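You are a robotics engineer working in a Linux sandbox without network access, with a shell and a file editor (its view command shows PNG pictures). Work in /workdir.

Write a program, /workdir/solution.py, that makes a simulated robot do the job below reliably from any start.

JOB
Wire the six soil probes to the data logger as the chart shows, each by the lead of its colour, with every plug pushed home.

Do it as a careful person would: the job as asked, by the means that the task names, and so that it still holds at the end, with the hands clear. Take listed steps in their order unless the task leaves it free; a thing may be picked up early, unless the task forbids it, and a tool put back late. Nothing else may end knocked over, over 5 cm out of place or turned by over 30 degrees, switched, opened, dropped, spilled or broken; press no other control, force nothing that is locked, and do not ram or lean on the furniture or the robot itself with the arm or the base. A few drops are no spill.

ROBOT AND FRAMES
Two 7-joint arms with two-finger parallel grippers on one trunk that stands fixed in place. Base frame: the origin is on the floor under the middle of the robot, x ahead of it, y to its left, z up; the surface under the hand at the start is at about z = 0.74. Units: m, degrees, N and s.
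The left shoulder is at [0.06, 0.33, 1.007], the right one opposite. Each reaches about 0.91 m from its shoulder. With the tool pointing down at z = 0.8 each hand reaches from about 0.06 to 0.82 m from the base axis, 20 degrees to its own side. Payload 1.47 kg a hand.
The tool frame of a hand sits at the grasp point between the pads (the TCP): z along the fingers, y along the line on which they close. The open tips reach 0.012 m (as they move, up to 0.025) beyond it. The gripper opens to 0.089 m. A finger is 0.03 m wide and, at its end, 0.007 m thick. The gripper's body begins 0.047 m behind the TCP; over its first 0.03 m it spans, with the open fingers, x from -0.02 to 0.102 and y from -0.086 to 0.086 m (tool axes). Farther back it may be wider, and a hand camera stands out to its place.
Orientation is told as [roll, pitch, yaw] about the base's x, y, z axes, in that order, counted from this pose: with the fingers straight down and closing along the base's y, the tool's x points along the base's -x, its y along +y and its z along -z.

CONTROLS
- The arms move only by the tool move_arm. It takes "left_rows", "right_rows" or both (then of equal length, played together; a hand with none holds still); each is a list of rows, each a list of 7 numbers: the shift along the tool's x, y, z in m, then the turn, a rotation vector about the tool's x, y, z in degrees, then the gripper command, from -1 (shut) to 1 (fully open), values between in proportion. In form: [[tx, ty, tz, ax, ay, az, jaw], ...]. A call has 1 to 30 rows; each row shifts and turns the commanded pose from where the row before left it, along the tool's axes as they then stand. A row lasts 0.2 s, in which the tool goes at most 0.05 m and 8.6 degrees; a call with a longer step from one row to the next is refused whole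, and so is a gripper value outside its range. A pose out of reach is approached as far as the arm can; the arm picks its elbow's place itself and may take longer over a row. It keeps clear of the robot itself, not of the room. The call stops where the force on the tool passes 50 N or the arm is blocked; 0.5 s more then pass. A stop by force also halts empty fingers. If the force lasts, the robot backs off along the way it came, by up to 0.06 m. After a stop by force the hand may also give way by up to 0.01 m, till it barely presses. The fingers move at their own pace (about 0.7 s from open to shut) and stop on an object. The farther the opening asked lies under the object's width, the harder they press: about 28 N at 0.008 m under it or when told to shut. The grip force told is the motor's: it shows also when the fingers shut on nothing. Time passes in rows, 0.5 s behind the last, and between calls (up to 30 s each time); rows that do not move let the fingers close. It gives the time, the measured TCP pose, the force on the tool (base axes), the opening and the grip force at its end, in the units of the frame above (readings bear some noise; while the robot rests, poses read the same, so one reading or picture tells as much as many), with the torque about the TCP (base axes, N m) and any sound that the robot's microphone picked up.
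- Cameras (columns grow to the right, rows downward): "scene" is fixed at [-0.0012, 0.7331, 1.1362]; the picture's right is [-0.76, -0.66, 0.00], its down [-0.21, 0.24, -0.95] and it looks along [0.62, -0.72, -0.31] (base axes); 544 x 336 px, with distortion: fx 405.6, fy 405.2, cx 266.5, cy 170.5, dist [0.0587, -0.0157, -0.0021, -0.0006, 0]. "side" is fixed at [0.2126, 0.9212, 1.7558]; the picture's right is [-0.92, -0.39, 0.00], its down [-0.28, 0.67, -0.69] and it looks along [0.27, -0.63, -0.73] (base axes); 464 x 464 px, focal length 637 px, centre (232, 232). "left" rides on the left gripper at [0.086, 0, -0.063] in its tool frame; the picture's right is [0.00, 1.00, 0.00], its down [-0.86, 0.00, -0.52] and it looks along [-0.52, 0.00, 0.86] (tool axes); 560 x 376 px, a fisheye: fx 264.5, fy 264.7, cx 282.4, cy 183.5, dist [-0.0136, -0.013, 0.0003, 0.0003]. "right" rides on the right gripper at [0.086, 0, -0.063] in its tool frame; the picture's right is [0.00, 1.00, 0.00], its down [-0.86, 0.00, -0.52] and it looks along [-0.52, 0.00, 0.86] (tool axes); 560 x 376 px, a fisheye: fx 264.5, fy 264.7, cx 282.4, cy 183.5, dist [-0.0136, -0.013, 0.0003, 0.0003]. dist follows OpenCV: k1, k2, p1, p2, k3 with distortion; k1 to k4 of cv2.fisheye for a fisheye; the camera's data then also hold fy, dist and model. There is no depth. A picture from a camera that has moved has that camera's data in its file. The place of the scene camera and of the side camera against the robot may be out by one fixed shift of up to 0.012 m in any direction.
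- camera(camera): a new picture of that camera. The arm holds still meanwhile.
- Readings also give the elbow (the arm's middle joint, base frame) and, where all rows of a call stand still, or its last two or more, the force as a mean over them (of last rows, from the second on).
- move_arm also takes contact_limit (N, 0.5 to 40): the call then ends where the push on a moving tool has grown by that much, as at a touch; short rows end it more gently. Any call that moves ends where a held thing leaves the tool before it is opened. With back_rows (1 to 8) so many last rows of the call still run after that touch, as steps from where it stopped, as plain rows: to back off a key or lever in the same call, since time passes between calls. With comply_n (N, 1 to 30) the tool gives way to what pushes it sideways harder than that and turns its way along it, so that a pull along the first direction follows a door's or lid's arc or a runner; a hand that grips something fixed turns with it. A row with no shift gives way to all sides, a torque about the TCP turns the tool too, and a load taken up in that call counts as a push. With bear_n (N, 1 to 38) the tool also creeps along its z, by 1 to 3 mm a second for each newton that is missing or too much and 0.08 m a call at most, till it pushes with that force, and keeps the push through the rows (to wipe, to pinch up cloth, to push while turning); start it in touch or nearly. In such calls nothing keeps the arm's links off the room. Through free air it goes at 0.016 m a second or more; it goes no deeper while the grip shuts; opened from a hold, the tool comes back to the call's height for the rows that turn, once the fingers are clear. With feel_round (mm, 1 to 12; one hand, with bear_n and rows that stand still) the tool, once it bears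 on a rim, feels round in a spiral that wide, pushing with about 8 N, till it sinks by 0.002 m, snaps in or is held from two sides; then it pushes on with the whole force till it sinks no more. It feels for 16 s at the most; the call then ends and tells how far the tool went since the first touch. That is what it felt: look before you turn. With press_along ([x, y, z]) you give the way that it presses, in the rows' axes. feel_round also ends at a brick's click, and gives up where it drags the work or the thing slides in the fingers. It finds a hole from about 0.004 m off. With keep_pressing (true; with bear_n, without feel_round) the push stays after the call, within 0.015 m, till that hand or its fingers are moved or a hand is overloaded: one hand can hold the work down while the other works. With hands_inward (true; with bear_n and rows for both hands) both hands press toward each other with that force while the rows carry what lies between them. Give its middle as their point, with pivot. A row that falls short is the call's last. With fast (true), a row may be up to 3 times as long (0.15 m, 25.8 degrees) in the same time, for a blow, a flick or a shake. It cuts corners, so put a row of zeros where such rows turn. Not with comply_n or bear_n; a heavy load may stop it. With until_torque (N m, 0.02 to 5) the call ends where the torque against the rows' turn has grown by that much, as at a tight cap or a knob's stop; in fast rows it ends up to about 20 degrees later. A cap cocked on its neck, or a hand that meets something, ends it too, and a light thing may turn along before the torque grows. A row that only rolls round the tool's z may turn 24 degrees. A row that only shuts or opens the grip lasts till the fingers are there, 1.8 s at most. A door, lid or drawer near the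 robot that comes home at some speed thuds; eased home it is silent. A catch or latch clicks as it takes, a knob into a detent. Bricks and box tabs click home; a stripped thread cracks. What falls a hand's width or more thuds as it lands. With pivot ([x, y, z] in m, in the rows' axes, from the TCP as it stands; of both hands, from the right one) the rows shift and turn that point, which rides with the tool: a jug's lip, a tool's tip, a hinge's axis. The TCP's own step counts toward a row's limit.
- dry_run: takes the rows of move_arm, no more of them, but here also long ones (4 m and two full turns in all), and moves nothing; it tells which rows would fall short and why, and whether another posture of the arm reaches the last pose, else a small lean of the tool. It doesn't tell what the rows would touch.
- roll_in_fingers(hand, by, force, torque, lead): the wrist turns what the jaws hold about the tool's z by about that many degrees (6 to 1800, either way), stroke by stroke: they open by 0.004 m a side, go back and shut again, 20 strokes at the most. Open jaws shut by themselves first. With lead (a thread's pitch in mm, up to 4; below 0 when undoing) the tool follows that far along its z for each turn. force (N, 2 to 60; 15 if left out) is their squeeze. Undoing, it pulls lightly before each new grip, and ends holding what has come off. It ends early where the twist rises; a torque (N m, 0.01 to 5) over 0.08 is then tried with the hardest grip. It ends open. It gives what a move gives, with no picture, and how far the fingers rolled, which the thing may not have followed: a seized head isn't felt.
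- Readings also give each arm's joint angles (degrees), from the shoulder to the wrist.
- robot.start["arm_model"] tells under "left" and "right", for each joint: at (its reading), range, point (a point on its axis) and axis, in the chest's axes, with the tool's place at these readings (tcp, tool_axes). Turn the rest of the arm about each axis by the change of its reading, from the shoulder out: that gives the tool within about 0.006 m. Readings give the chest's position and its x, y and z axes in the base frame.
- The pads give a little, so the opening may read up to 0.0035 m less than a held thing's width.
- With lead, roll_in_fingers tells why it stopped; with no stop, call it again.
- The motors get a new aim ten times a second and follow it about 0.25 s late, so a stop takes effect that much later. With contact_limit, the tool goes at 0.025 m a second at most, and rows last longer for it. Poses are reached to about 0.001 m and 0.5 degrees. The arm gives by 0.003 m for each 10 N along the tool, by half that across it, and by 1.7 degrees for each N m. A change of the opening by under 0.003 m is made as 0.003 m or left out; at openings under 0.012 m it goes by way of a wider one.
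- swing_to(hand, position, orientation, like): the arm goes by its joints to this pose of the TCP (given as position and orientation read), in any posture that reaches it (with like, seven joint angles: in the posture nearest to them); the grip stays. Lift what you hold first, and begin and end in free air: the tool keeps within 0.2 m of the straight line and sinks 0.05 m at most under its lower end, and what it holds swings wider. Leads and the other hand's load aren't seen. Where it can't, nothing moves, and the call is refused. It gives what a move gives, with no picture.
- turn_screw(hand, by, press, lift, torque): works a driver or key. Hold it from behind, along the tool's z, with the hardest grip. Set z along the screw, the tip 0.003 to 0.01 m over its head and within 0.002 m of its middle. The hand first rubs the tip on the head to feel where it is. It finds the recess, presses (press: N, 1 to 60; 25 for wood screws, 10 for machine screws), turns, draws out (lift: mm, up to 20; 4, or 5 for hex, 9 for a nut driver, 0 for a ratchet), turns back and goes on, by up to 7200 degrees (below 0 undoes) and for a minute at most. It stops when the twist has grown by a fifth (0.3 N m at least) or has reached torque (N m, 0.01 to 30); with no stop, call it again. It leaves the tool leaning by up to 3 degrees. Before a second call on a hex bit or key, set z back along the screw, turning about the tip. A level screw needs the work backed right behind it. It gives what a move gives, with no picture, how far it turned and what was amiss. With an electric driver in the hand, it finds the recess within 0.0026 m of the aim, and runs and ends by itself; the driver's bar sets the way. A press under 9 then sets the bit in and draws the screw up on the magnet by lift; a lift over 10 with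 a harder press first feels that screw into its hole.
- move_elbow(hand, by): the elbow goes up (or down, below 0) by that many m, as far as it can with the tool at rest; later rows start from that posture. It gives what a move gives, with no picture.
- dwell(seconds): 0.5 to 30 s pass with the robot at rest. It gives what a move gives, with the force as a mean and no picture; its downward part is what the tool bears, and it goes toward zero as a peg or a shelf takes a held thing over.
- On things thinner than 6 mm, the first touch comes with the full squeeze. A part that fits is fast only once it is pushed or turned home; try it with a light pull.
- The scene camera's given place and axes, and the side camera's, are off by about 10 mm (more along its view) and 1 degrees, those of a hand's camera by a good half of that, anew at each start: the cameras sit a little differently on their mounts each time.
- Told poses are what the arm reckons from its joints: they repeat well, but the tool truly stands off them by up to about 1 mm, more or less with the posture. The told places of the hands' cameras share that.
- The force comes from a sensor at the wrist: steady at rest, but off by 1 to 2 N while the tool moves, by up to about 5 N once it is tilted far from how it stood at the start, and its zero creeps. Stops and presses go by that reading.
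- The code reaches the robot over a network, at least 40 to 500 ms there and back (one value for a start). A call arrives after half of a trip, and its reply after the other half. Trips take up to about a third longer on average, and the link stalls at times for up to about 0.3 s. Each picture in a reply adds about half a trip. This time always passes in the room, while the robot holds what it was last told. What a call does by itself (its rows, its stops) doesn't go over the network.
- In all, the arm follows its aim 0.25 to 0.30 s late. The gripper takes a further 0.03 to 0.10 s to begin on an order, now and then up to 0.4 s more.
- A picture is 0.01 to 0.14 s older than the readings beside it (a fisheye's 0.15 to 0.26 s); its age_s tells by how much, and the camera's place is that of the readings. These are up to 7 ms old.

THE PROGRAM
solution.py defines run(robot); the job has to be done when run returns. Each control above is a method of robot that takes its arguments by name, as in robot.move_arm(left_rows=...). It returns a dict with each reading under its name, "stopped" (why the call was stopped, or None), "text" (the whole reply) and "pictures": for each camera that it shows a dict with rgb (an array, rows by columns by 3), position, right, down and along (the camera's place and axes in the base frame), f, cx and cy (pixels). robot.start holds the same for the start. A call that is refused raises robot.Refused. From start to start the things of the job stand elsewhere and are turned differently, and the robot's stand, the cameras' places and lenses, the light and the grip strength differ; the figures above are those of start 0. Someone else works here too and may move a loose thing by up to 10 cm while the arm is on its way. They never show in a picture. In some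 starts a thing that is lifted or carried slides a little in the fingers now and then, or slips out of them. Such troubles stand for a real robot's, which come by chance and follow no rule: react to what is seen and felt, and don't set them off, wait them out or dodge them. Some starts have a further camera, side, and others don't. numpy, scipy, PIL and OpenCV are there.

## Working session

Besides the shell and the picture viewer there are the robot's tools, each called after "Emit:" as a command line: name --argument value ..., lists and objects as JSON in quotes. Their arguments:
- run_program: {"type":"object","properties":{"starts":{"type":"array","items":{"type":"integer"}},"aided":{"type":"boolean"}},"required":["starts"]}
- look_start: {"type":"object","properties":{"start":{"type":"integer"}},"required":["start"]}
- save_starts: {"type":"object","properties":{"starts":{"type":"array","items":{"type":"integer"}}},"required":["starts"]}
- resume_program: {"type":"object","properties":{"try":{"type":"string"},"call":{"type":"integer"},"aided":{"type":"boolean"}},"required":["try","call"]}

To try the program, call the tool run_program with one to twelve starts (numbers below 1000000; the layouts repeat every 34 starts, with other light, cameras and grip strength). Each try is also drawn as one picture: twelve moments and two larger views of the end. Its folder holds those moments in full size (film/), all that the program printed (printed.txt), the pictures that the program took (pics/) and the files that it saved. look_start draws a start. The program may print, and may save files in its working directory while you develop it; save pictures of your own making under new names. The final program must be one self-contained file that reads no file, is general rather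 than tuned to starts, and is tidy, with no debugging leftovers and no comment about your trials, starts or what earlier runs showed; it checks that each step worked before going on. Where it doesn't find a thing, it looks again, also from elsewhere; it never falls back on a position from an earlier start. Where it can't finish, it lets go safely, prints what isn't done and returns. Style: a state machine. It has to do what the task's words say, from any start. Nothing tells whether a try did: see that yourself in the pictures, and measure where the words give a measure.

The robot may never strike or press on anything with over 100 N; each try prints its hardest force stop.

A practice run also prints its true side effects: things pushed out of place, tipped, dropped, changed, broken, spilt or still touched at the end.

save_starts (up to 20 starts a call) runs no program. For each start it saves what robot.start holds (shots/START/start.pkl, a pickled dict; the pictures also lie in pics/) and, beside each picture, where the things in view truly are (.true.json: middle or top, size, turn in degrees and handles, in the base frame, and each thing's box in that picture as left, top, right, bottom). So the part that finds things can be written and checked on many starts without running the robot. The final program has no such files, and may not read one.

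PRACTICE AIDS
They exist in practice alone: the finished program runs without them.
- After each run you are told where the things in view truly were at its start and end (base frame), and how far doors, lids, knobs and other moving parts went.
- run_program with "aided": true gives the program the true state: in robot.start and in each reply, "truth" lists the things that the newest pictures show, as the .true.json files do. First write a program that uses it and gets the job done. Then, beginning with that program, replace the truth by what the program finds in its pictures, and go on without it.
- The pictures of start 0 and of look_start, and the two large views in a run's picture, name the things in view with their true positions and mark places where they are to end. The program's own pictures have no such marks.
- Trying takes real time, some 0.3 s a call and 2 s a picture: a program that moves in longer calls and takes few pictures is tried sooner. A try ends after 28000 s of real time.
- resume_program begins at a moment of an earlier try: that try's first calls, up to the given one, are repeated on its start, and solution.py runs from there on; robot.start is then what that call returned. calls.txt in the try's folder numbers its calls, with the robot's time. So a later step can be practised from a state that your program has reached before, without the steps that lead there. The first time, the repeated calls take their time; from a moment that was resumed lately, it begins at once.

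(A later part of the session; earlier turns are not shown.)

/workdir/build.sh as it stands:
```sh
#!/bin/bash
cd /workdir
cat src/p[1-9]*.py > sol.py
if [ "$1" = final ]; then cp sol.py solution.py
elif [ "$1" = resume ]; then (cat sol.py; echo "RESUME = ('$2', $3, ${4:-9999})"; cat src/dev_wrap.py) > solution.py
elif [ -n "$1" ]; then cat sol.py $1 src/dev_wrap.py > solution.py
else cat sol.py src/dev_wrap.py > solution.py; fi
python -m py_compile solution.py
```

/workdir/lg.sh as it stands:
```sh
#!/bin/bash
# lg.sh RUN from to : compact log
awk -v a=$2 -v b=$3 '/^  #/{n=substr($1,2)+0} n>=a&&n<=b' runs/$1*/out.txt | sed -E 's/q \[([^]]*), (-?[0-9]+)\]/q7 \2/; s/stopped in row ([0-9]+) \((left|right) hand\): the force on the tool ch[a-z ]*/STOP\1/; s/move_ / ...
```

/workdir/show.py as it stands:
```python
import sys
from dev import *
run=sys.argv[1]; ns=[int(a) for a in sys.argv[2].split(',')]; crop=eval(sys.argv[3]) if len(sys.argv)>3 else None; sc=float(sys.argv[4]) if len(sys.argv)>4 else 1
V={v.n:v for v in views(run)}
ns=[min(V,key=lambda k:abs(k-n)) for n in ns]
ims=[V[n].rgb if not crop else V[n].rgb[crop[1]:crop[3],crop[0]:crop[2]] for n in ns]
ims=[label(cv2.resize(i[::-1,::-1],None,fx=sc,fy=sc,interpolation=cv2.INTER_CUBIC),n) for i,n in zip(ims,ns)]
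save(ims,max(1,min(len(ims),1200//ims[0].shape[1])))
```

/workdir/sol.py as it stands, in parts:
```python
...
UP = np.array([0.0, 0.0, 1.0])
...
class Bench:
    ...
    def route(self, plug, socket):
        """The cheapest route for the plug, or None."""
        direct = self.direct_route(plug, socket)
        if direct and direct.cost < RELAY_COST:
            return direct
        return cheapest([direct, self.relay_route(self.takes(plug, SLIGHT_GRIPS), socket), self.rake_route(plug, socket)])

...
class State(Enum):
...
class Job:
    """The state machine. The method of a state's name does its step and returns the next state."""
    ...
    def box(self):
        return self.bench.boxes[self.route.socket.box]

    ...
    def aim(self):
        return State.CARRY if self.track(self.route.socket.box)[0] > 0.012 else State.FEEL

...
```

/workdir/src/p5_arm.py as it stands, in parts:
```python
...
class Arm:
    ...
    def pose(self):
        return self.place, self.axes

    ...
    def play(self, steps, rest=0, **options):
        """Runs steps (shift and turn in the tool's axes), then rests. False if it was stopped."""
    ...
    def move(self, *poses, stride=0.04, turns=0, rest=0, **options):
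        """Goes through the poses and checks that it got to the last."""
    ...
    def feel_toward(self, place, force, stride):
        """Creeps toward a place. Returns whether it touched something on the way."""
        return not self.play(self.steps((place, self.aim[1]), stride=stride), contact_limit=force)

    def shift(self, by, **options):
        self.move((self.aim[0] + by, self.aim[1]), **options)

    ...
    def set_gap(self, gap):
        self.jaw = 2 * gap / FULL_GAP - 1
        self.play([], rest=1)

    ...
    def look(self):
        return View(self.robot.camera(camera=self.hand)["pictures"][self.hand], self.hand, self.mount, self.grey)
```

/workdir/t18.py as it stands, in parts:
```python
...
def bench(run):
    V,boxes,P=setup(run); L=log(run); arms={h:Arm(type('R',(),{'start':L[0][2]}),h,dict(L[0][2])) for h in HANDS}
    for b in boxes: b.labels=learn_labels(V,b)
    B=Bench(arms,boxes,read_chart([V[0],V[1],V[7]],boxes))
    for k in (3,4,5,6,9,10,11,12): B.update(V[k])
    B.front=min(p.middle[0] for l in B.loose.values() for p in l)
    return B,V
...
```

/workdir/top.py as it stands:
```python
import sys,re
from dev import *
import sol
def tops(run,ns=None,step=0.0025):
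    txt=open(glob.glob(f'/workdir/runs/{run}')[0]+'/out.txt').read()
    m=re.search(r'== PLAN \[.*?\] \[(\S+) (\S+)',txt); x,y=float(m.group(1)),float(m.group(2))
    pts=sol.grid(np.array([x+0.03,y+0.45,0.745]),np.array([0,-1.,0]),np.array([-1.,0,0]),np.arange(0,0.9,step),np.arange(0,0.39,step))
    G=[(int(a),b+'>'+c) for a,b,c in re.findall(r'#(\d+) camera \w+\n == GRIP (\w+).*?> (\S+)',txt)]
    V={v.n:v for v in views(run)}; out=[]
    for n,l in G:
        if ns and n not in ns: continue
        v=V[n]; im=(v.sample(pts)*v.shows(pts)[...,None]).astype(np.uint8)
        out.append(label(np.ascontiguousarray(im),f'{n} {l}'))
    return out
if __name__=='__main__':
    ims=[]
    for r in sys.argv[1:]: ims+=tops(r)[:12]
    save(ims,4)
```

View /workdir/v/a.png

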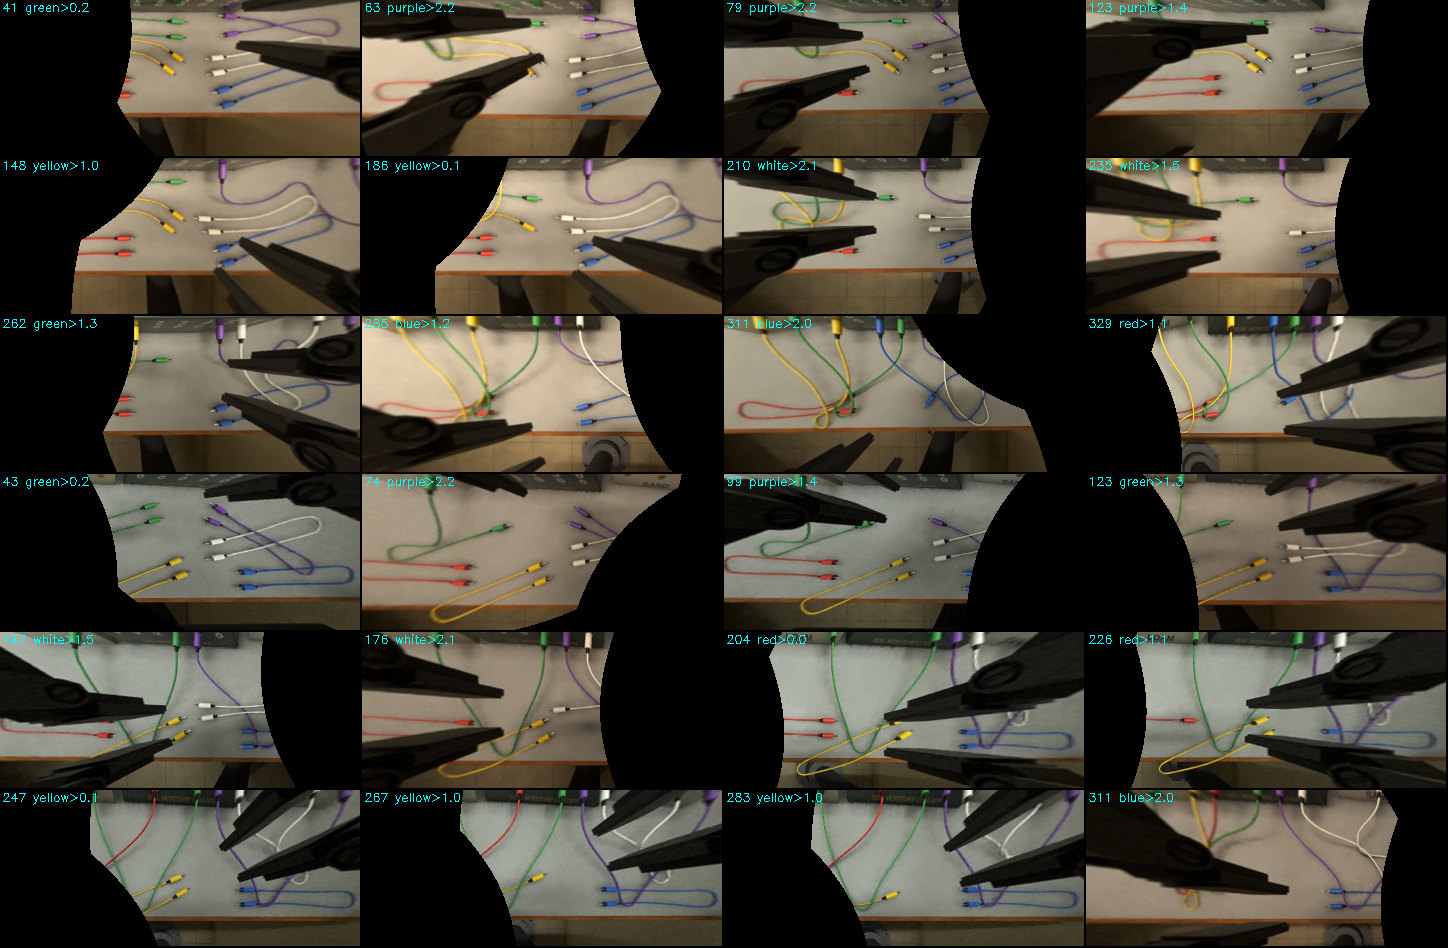

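```bash
cd /workdir
./lg.sh 064_start7 101 109 130 | grep '#'; ./lg.sh 064_start13 61 69 130 | grep '#'; python show.py 064_start13 61,74,85 "(160,120,400,376)" 1.6; cp v/a.png v/b.png; python show.py 064_start3 2,4,39 "(0,0,560,376)" 0.7; python - <<'E'
import cv2,numpy as np
a=cv2.imread('/workdir/v/a.png');b=cv2.imread('/workdir/v/b.png');w=max(a.shape[1],b.shape[1])
cv2.imwrite('/workdir/v/a.png',np.vstack([np.pad(i,((0,0),(0,w-i.shape[1]),(0,0))) for i in (b,a)]))
E
```

```text
  #101 camera right
  #102 r 2 [0.6267 0.0241 0.8625] [-38.1 0.1 90.2] q7 86 F [0.7 0.6 0.3] gap 0.0217 t 273.6 
  #103 r 1 [0.6262 0.0238 0.8624] [-38.0 0.1 90.2] q7 86 F [0.3 0.2 0.5] gap 0.0 t 275.1 
  #104 r 3 [0.6265 0.024 0.7806] [-38.0 0.1 90.2] q7 86 F [0.2 -0.1 0.4] gap 0.0 t 279.2 
  #105 r 11 [0.6266 0.0244 0.7734] [-38.0 0.1 90.2] q7 86 F [0.4 0.2 1.5] gap 0.0 t 281.8 >> STOP9
  #106 r 12 [0.5813 0.0236 0.7728] [-38.0 0.0 90.2] q7 87 F [0.5 -0.1 0.5] gap 0.0 t 285.1 
  #107 r 4 [0.5812 0.0229 0.9296] [-38.0 0.1 90.2] q7 87 F [0.4 0.4 0.5] gap 0.0 t 286.7 
  #108 r 1 [0.5812 0.0228 0.9296] [-38.0 0.1 90.2] q7 87 F [0.3 0.2 0.4] gap 0.022 t 288.4 
  #109 r 4 [0.4605 0.0223 0.9893] [-37.9 0.0 90.4] q7 96 F [0.3 0.2 0.5] gap 0.022 t 294.6 
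  #61 camera left
  #62 l 2 [0.6313 -0.012 0.8623] [-38.0 -0.3 87.1] q7 -23 F [0.2 0.2 -0.2] gap 0.022 t 142.0 
  #63 l 1 [0.6314 -0.0119 0.8625] [-38.0 -0.3 87.1] q7 -23 F [0.4 0.2 0.0] gap 0.0 t 143.3 
  #64 l 3 [0.6308 -0.013 0.7804] [-37.7 0.1 87.1] q7 -15 F [0.1 -0.3 0.4] gap 0.0 t 147.4 
  #65 l 11 [0.6323 -0.0133 0.7741] [-37.7 0.1 87.1] q7 -15 F [0.2 0.2 0.6] gap 0.0 t 149.7 >> STOP7
  #66 l 12 [0.5866 -0.0106 0.7743] [-37.7 0.1 87.1] q7 -8 F [0.0 0.1 0.0] gap 0.0 t 152.9 
  #67 l 4 [0.5853 -0.0097 0.9289] [-37.6 0.1 87.1] q7 -25 F [0.0 0.1 0.1] gap 0.0 t 154.6 
  #68 l 1 [0.5853 -0.0103 0.9296] [-37.7 0.1 87.1] q7 -24 F [0.1 0.2 -0.2] gap 0.022 t 155.8 
  #69 l 4 [0.4589 -0.0098 0.9901] [-37.8 0.2 87.1] q7 -10 F [0.1 0.0 -0.1] gap 0.022 t 160.7 
```

View /workdir/v/a.png

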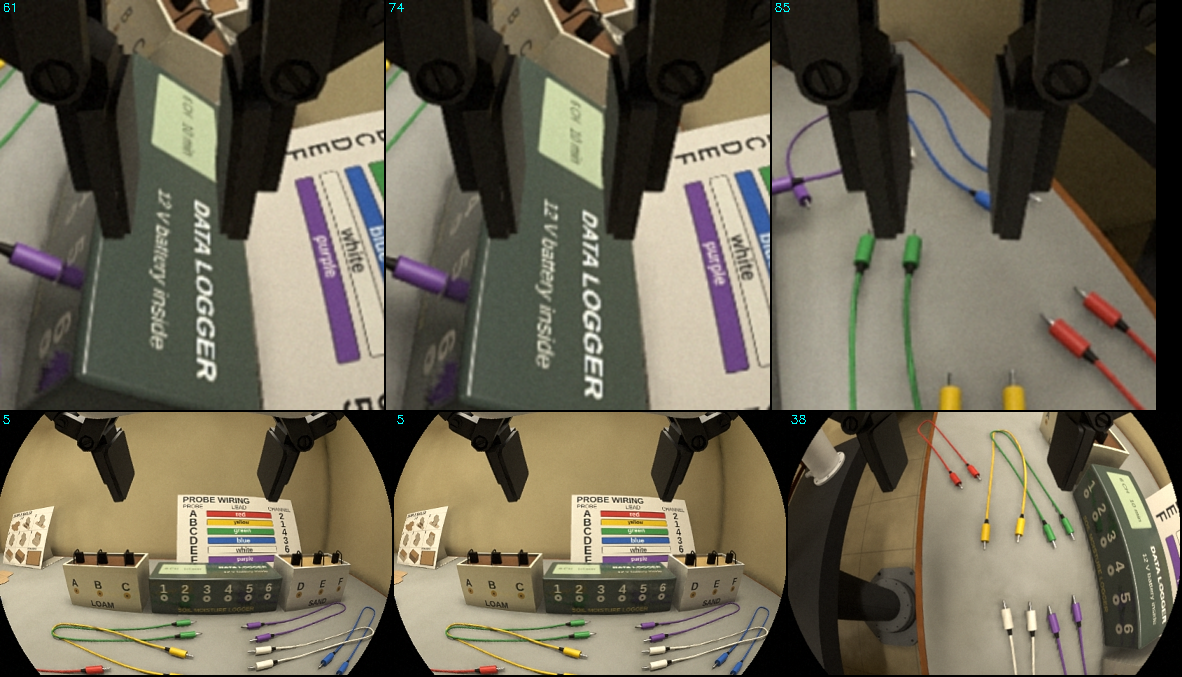

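```bash
cd /workdir && cat > x_rake.py <<'E'
RESUME=('064_start13',61,1)
def rake(self):
    arm, (place, axes) = self.arm, self.route.pose
    print('place',place,'plug',self.route.plug.middle)
    arm.move((place + 0.1 * UP, axes))
    arm.set_gap(0)
    arm.move((place + 0.018 * UP, axes), contact_limit=4,rest=2); arm.look()
    arm.feel_toward(place + 0.0015 * UP, 3, 0.0015); arm.look()
    for i in range(3):
        arm.feel_toward(arm.aim[0] + self.route.stroke/3, 8, 0.004); arm.play([],rest=2); arm.look()
    arm.shift(0.02*UP,rest=3); arm.look()
    return State.END
Job.rake=rake
E
./build.sh x_rake.py
```

```text
(no output)
```

Emit:
resume_program --try "064_start13" --call 61

```text
start 13: the program ran to its end; ended at 163 s after 17 calls; force stops 0; side effects: none; picture: runs/065_start13/film.png
truly, at the start (base frame, m): probe lead middle [0.405, 0.369, 0.74]; probe plug middle [0.439, 0.211, 0.746], turned -160.0 degrees; probe plug middle [0.475, 0.224, 0.746], turned -160.0 degrees; probe lead middle [0.565, 0.409, 0.742]; probe plug middle [0.53, 0.259, 0.746], turned 128.0 degrees; probe plug middle [0.566, 0.246, 0.746], turned -2.0 degrees; probe lead middle [0.608, 0.258, 0.742]; probe plug middle [0.55, 0.111, 0.746], turned 145.0 degrees; probe plug middle [0.585, 0.097, 0.746], turned -11.0 degrees; probe lead middle [0.478, -0.085, 0.742]; probe plug middle [0.434, 0.063, 0.746], turned 39.0 degrees; probe plug middle [0.469, 0.078, 0.746], turned -174.0 degrees; probe lead middle [0.561, -0.205, 0.744]; probe plug middle [0.518, -0.05, 0.747], turned 10.0 degrees; probe plug middle [0.554, -0.045, 0.747], turned 4.0 degrees; probe lead middle [0.582, -0.173, 0.744]
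truly, at the end (base frame, m): probe lead middle [0.405, 0.369, 0.74]; probe plug middle [0.439, 0.211, 0.746], turned -160.0 degrees; probe plug middle [0.475, 0.224, 0.746], turned -160.0 degrees; probe lead middle [0.565, 0.409, 0.742]; probe plug middle [0.53, 0.259, 0.746], turned 128.0 degrees; probe plug middle [0.566, 0.246, 0.746], turned -2.0 degrees; probe lead middle [0.608, 0.258, 0.742]; probe plug middle [0.55, 0.111, 0.746], turned 145.0 degrees; probe plug middle [0.585, 0.097, 0.746], turned -11.0 degrees; probe lead middle [0.471, -0.085, 0.742]; probe plug middle [0.434, 0.063, 0.746], turned -163.0 degrees; probe plug middle [0.469, 0.078, 0.747], turned 35.0 degrees; probe lead middle [0.536, -0.191, 0.744]; probe plug middle [0.515, -0.029, 0.747], turned 3.0 degrees; probe plug middle [0.554, -0.034, 0.747], turned -176.0 degrees; probe lead middle [0.574, -0.103, 0.75]
place [ 0.6313 -0.0126  0.7626] plug [ 0.6349 -0.0127  0.7456]
 0 not done 79 calls 15 s
```

```bash
cd /workdir && ./lg.sh 065_start13 62 80 120 | grep -v camera; python show.py 065_start13 65,67,70,73,76,78 "(170,80,390,300)" 1.7
```

```text
  #62 l 2 [0.6313 -0.0122 0.8626] [-38.0 -0.3 87.1] q7 -23 F [-0.2 0.1 -0.5] gap 0.0217 t 141.3 
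  #63 l 1 [0.6313 -0.0122 0.8626] [-38.0 -0.3 87.1] q7 -23 F [-0.1 0.0 -0.3] gap 0.0 t 142.6 
  #64 l 5 [0.6314 -0.0126 0.7808] [-37.7 0.1 87.1] q7 -15 F [-0.1 0.2 -0.3] gap 0.0 t 147.1 
  #66 l 12 [0.6315 -0.013 0.7746] [-37.7 0.1 87.1] q7 -14 F [0.5 0.0 1.4] gap 0.0 t 149.9 >> STOP8
  #68 l 4 [0.6166 -0.0122 0.7748] [-37.8 0.1 87.1] q7 -12 F [-0.1 -0.5 2.3] gap 0.0 t 152.1 
  #69 l 2 [0.6166 -0.0122 0.7748] [-37.7 0.1 87.1] q7 -12 F [-0.1 -0.4 2.5] gap 0.0 t 153.3 
  #71 l 4 [0.6011 -0.0114 0.7741] [-37.7 0.1 87.1] q7 -10 F [0.3 0.7 0.2] gap 0.0 t 155.4 
  #72 l 2 [0.6014 -0.0114 0.7742] [-37.7 0.1 87.1] q7 -10 F [0.4 0.7 0.2] gap 0.0 t 156.7 
  #74 l 4 [0.5863 -0.0103 0.7742] [-37.7 0.1 87.1] q7 -8 F [0.1 0.1 0.2] gap 0.0 t 158.8 
  #75 l 2 [0.5863 -0.0104 0.7741] [-37.7 0.1 87.1] q7 -8 F [0.2 0.0 0.3] gap 0.0 t 160.1 
  #77 l 4 [0.586 -0.0106 0.794] [-37.7 0.1 87.1] q7 -10 F [0.0 0.1 0.0] gap 0.0 t 162.2 
```

View /workdir/v/a.png

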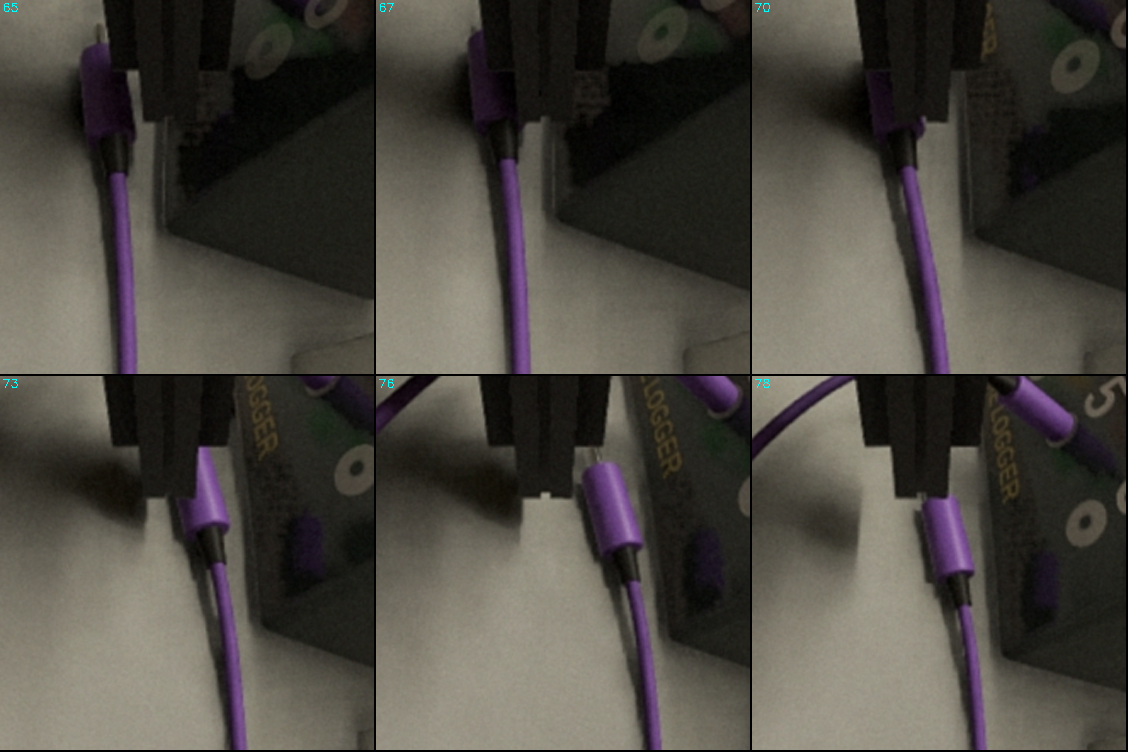

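```bash
cd /workdir && cat > x_rake.py <<'E'
RESUME=('064_start13',61,1)
def rake(self):
    arm, (place, axes) = self.arm, self.route.pose
    place=place-0.033*self.route.plug.axis; box=self.bench.boxes[1]
    place=place+box.inward*((self.route.pose[0]-place)@box.inward)
    print('place',place,'plug',self.route.plug.middle)
    arm.move((place + 0.1 * UP, axes))
    arm.set_gap(0)
    arm.move((place + 0.018 * UP, axes), contact_limit=4,rest=2); arm.look()
    arm.feel_toward(place + 0.0015 * UP, 3, 0.0015); arm.look()
    for i in range(3):
        arm.feel_toward(arm.aim[0] + self.route.stroke*0.4, 8, 0.004); arm.play([],rest=2); arm.look()
    arm.shift(0.05*UP,rest=3); arm.look()
    return State.END
Job.rake=rake
E
./build.sh x_rake.py
```

```text
(no output)
```

Emit:
resume_program --try "064_start13" --call 61

```text
start 13: the program ran to its end; ended at 164 s after 17 calls; force stops 0; side effects: none; picture: runs/066_start13/film.png
truly, at the start (base frame, m): probe lead middle [0.405, 0.369, 0.74]; probe plug middle [0.439, 0.211, 0.746], turned -160.0 degrees; probe plug middle [0.475, 0.224, 0.746], turned -160.0 degrees; probe lead middle [0.565, 0.409, 0.742]; probe plug middle [0.53, 0.259, 0.746], turned 128.0 degrees; probe plug middle [0.566, 0.246, 0.746], turned -2.0 degrees; probe lead middle [0.608, 0.258, 0.742]; probe plug middle [0.55, 0.111, 0.746], turned 145.0 degrees; probe plug middle [0.585, 0.097, 0.746], turned -11.0 degrees; probe lead middle [0.478, -0.085, 0.742]; probe plug middle [0.434, 0.063, 0.746], turned 39.0 degrees; probe plug middle [0.469, 0.078, 0.746], turned -174.0 degrees; probe lead middle [0.561, -0.205, 0.744]; probe plug middle [0.518, -0.05, 0.747], turned 10.0 degrees; probe plug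 middle [0.554, -0.045, 0.747], turned 4.0 degrees; probe lead middle [0.582, -0.173, 0.744]
truly, at the end (base frame, m): probe lead middle [0.405, 0.369, 0.74]; probe plug middle [0.439, 0.211, 0.746], turned -160.0 degrees; probe plug middle [0.475, 0.224, 0.746], turned -160.0 degrees; probe lead middle [0.565, 0.409, 0.742]; probe plug middle [0.53, 0.259, 0.746], turned 128.0 degrees; probe plug middle [0.566, 0.246, 0.746], turned -2.0 degrees; probe lead middle [0.608, 0.258, 0.742]; probe plug middle [0.55, 0.111, 0.746], turned 145.0 degrees; probe plug middle [0.585, 0.097, 0.746], turned -11.0 degrees; probe lead middle [0.471, -0.085, 0.742]; probe plug middle [0.434, 0.063, 0.746], turned -162.0 degrees; probe plug middle [0.469, 0.078, 0.747], turned 35.0 degrees; probe lead middle [0.536, -0.191, 0.744]; probe plug middle [0.515, -0.029, 0.747], turned 3.0 degrees; probe plug middle [0.554, -0.034, 0.747], turned -176.0 degrees; probe lead middle [0.574, -0.103, 0.75]
place [ 0.6298 -0.0446  0.7626] plug [ 0.6349 -0.0127  0.7456]
 0 not done 79 calls 15 s
```

```bash
cd /workdir && ./lg.sh 066_start13 62 80 120 | grep -v camera; python show.py 066_start13 65,67,70,73,76,78 "(150,50,410,300)" 1.2
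```

```text
  #62 l 2 [0.63 -0.0447 0.8623] [-38.0 -0.3 87.1] q7 -22 F [-0.2 -0.2 -0.3] gap 0.0217 t 141.3 
  #63 l 1 [0.63 -0.0446 0.8623] [-38.0 -0.3 87.1] q7 -22 F [-0.1 0.1 -0.3] gap 0.0 t 142.6 
  #64 l 5 [0.6295 -0.0447 0.7805] [-37.7 0.1 87.1] q7 -15 F [-0.1 0.2 0.0] gap 0.0 t 147.1 
  #66 l 11 [0.6301 -0.046 0.7712] [-37.7 0.1 87.1] q7 -14 F [0.1 0.5 1.5] gap 0.0 t 150.3 >> STOP9
  #68 l 5 [0.6125 -0.0434 0.7712] [-37.7 0.1 87.1] q7 -12 F [0.1 0.0 0.3] gap 0.0 t 152.6 
  #69 l 2 [0.6124 -0.0438 0.7713] [-37.7 0.1 87.1] q7 -12 F [0.2 0.1 0.4] gap 0.0 t 153.9 
  #71 l 5 [0.5948 -0.0432 0.7714] [-37.7 0.1 87.1] q7 -9 F [0.1 0.3 0.0] gap 0.0 t 156.2 
  #72 l 2 [0.5948 -0.0433 0.7713] [-37.7 0.1 87.1] q7 -9 F [0.1 0.2 0.0] gap 0.0 t 157.4 
  #74 l 5 [0.5765 -0.0417 0.7716] [-37.7 0.1 87.1] q7 -6 F [-0.1 -0.2 -0.2] gap 0.0 t 159.8 
  #75 l 2 [0.5763 -0.0421 0.7716] [-37.7 0.1 87.1] q7 -6 F [0.2 -0.2 -0.1] gap 0.0 t 161.0 
  #77 l 5 [0.5763 -0.042 0.8209] [-37.7 0.1 87.1] q7 -11 F [-0.3 0.3 0.0] gap 0.0 t 163.4 
```

View /workdir/v/a.png

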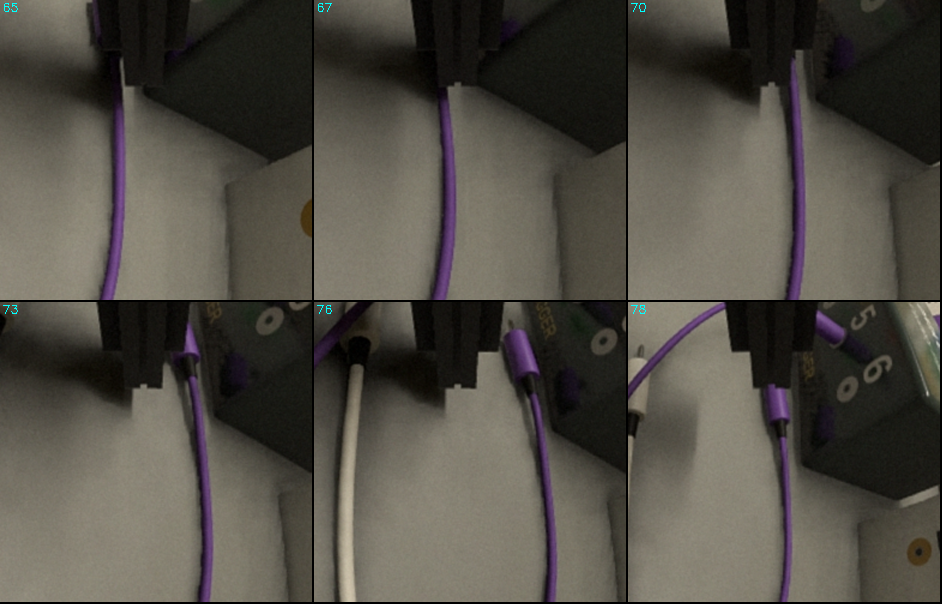

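```bash
cd /workdir
cat > gaps.py <<'E'
import sys,re,glob,collections
R=collections.defaultdict(list)
for d in sorted(sum([glob.glob(f'runs/{a}') for a in sys.argv[1:]],[])):
    T=open(d+'/out.txt').read()
    for m in re.finditer(r' == GRIP \w+.*?grip \((.*?)\)(.*?)(?=\n ==)',T,re.S):
        g=[int(x) for x in m.group(1).split(',')]; gaps=re.findall(r'gap (\S+)',m.group(2)); zs=re.findall(r'#\d+ move_ . \d+ \[\S+ \S+ (\S+)\]',m.group(2))
        if gaps: R[(g[2],'roll' if abs(g[1])>7 else '', 'lean%d'%g[0])].append(f"{float(gaps[-1])*1000:.1f}"+('!' if 'GRIP:' in m.group(2) else ''))
for k in sorted(R): print(k,dict(collections.Counter(R[k])))
E
python gaps.py '062*' '064*'; grep -h "GRIP:" -B6 runs/064_start{3,4,5,7,10,12,13}/out.txt | grep -B2 "not held" | grep '#' | awk '{print $1,$7,$(NF-4),$(NF-2)}' | paste - - 
```

```text
(-32, '', 'lean0') {'22.0!': 4, '3.6': 2, '3.2': 1, '3.5': 1, '2.9': 1, '2.5': 1}
(-16, '', 'lean0') {'12.9': 1, '12.8': 1, '12.7': 2}
(-5, '', 'lean0') {'22.0!': 1, '12.8': 2, '12.9': 7, '21.7!': 1, '12.7': 1}
(9, '', 'lean0') {'12.7': 1, '22.0!': 1, '12.8': 7, '12.9': 5, '13.0': 1}
(9, '', 'lean12') {'12.7': 3, '12.9': 7, '12.3!': 1, '12.8': 13, '22.0!': 1, '12.0!': 1, '13.0': 1, '7.6!': 1, '21.7!': 2}
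(9, '', 'lean3') {'12.7': 4, '12.8': 14, '12.9': 16, '22.3!': 1, '13.0': 1}
(9, '', 'lean7') {'12.7': 18, '12.7!': 2, '22.3!': 1, '12.8': 55, '12.9': 35, '12.8!': 1, '12.9!': 1, '12.3!': 3, '2.8!': 2, '22.0!': 2, '21.2!': 1, '12.3': 1, '11.5!': 1, '13.0': 10, '2.9!': 1}
(9, 'roll', 'lean0') {'12.7': 3, '12.8': 4, '12.9': 3, '11.9': 2, '22.0!': 1, '12.4': 1, '13.0': 1}
(18, '', 'lean0') {'22.1!': 1, '12.9!': 1, '12.9': 1, '12.8': 1}
(32, '', 'lean0') {'0.0!': 1, '22.0!': 1, '7.3': 1, '7.6': 2, '6.3': 1, '3.2': 1, '7.2': 2}
#746 0.7722] 1.9] 0.0216	#747 0.7724] 1.3] 0.012
#250 0.7711] 1.1] 0.0216	#251 0.7768] 11.0] 0.0028
#319 0.7715] 0.5] 0.0216	#320 0.7716] 0.2] 0.0123
#399 0.7718] 0.7] 0.0216	#400 0.7719] 0.3] 0.0123
#138 0.7724] 1.0] 0.0216	#139 0.7725] 0.5] 0.0115
#318 0.772] 3.7] 0.0217	#319 0.7732] 3.5] 0.0076
#348 0.7713] 2.0] 0.0217	#349 0.7717] 3.4] 0.0127
#274 0.7717] 0.6] 0.0219	#275 0.7717] 0.1] 0.0123
#226 0.7709] 0.5] 0.0218	#227 0.771] 0.4] 0.0128
#92 0.7704] 0.7] 0.022	#93 0.7705] 0.3] 0.0129
```

```bash
cd /workdir && wc -l src/*.py && cat build.sh
```

```text
   85 src/dev_wrap.py
  109 src/p1_geometry.py
  208 src/p2_sockets.py
  179 src/p3_plugs.py
   79 src/p4_chart.py
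  241 src/p5_arm.py
  366 src/p6_plan.py
  429 src/p7_job.py
 1696 total
#!/bin/bash
cd /workdir
cat src/p[1-9]*.py > sol.py
if [ "$1" = final ]; then cp sol.py solution.py
elif [ "$1" = resume ]; then (cat sol.py; echo "RESUME = ('$2', $3, ${4:-9999})"; cat src/dev_wrap.py) > solution.py
elif [ -n "$1" ]; then cat sol.py $1 src/dev_wrap.py > solution.py
else cat sol.py src/dev_wrap.py > solution.py; fi
python -m py_compile solution.py
```

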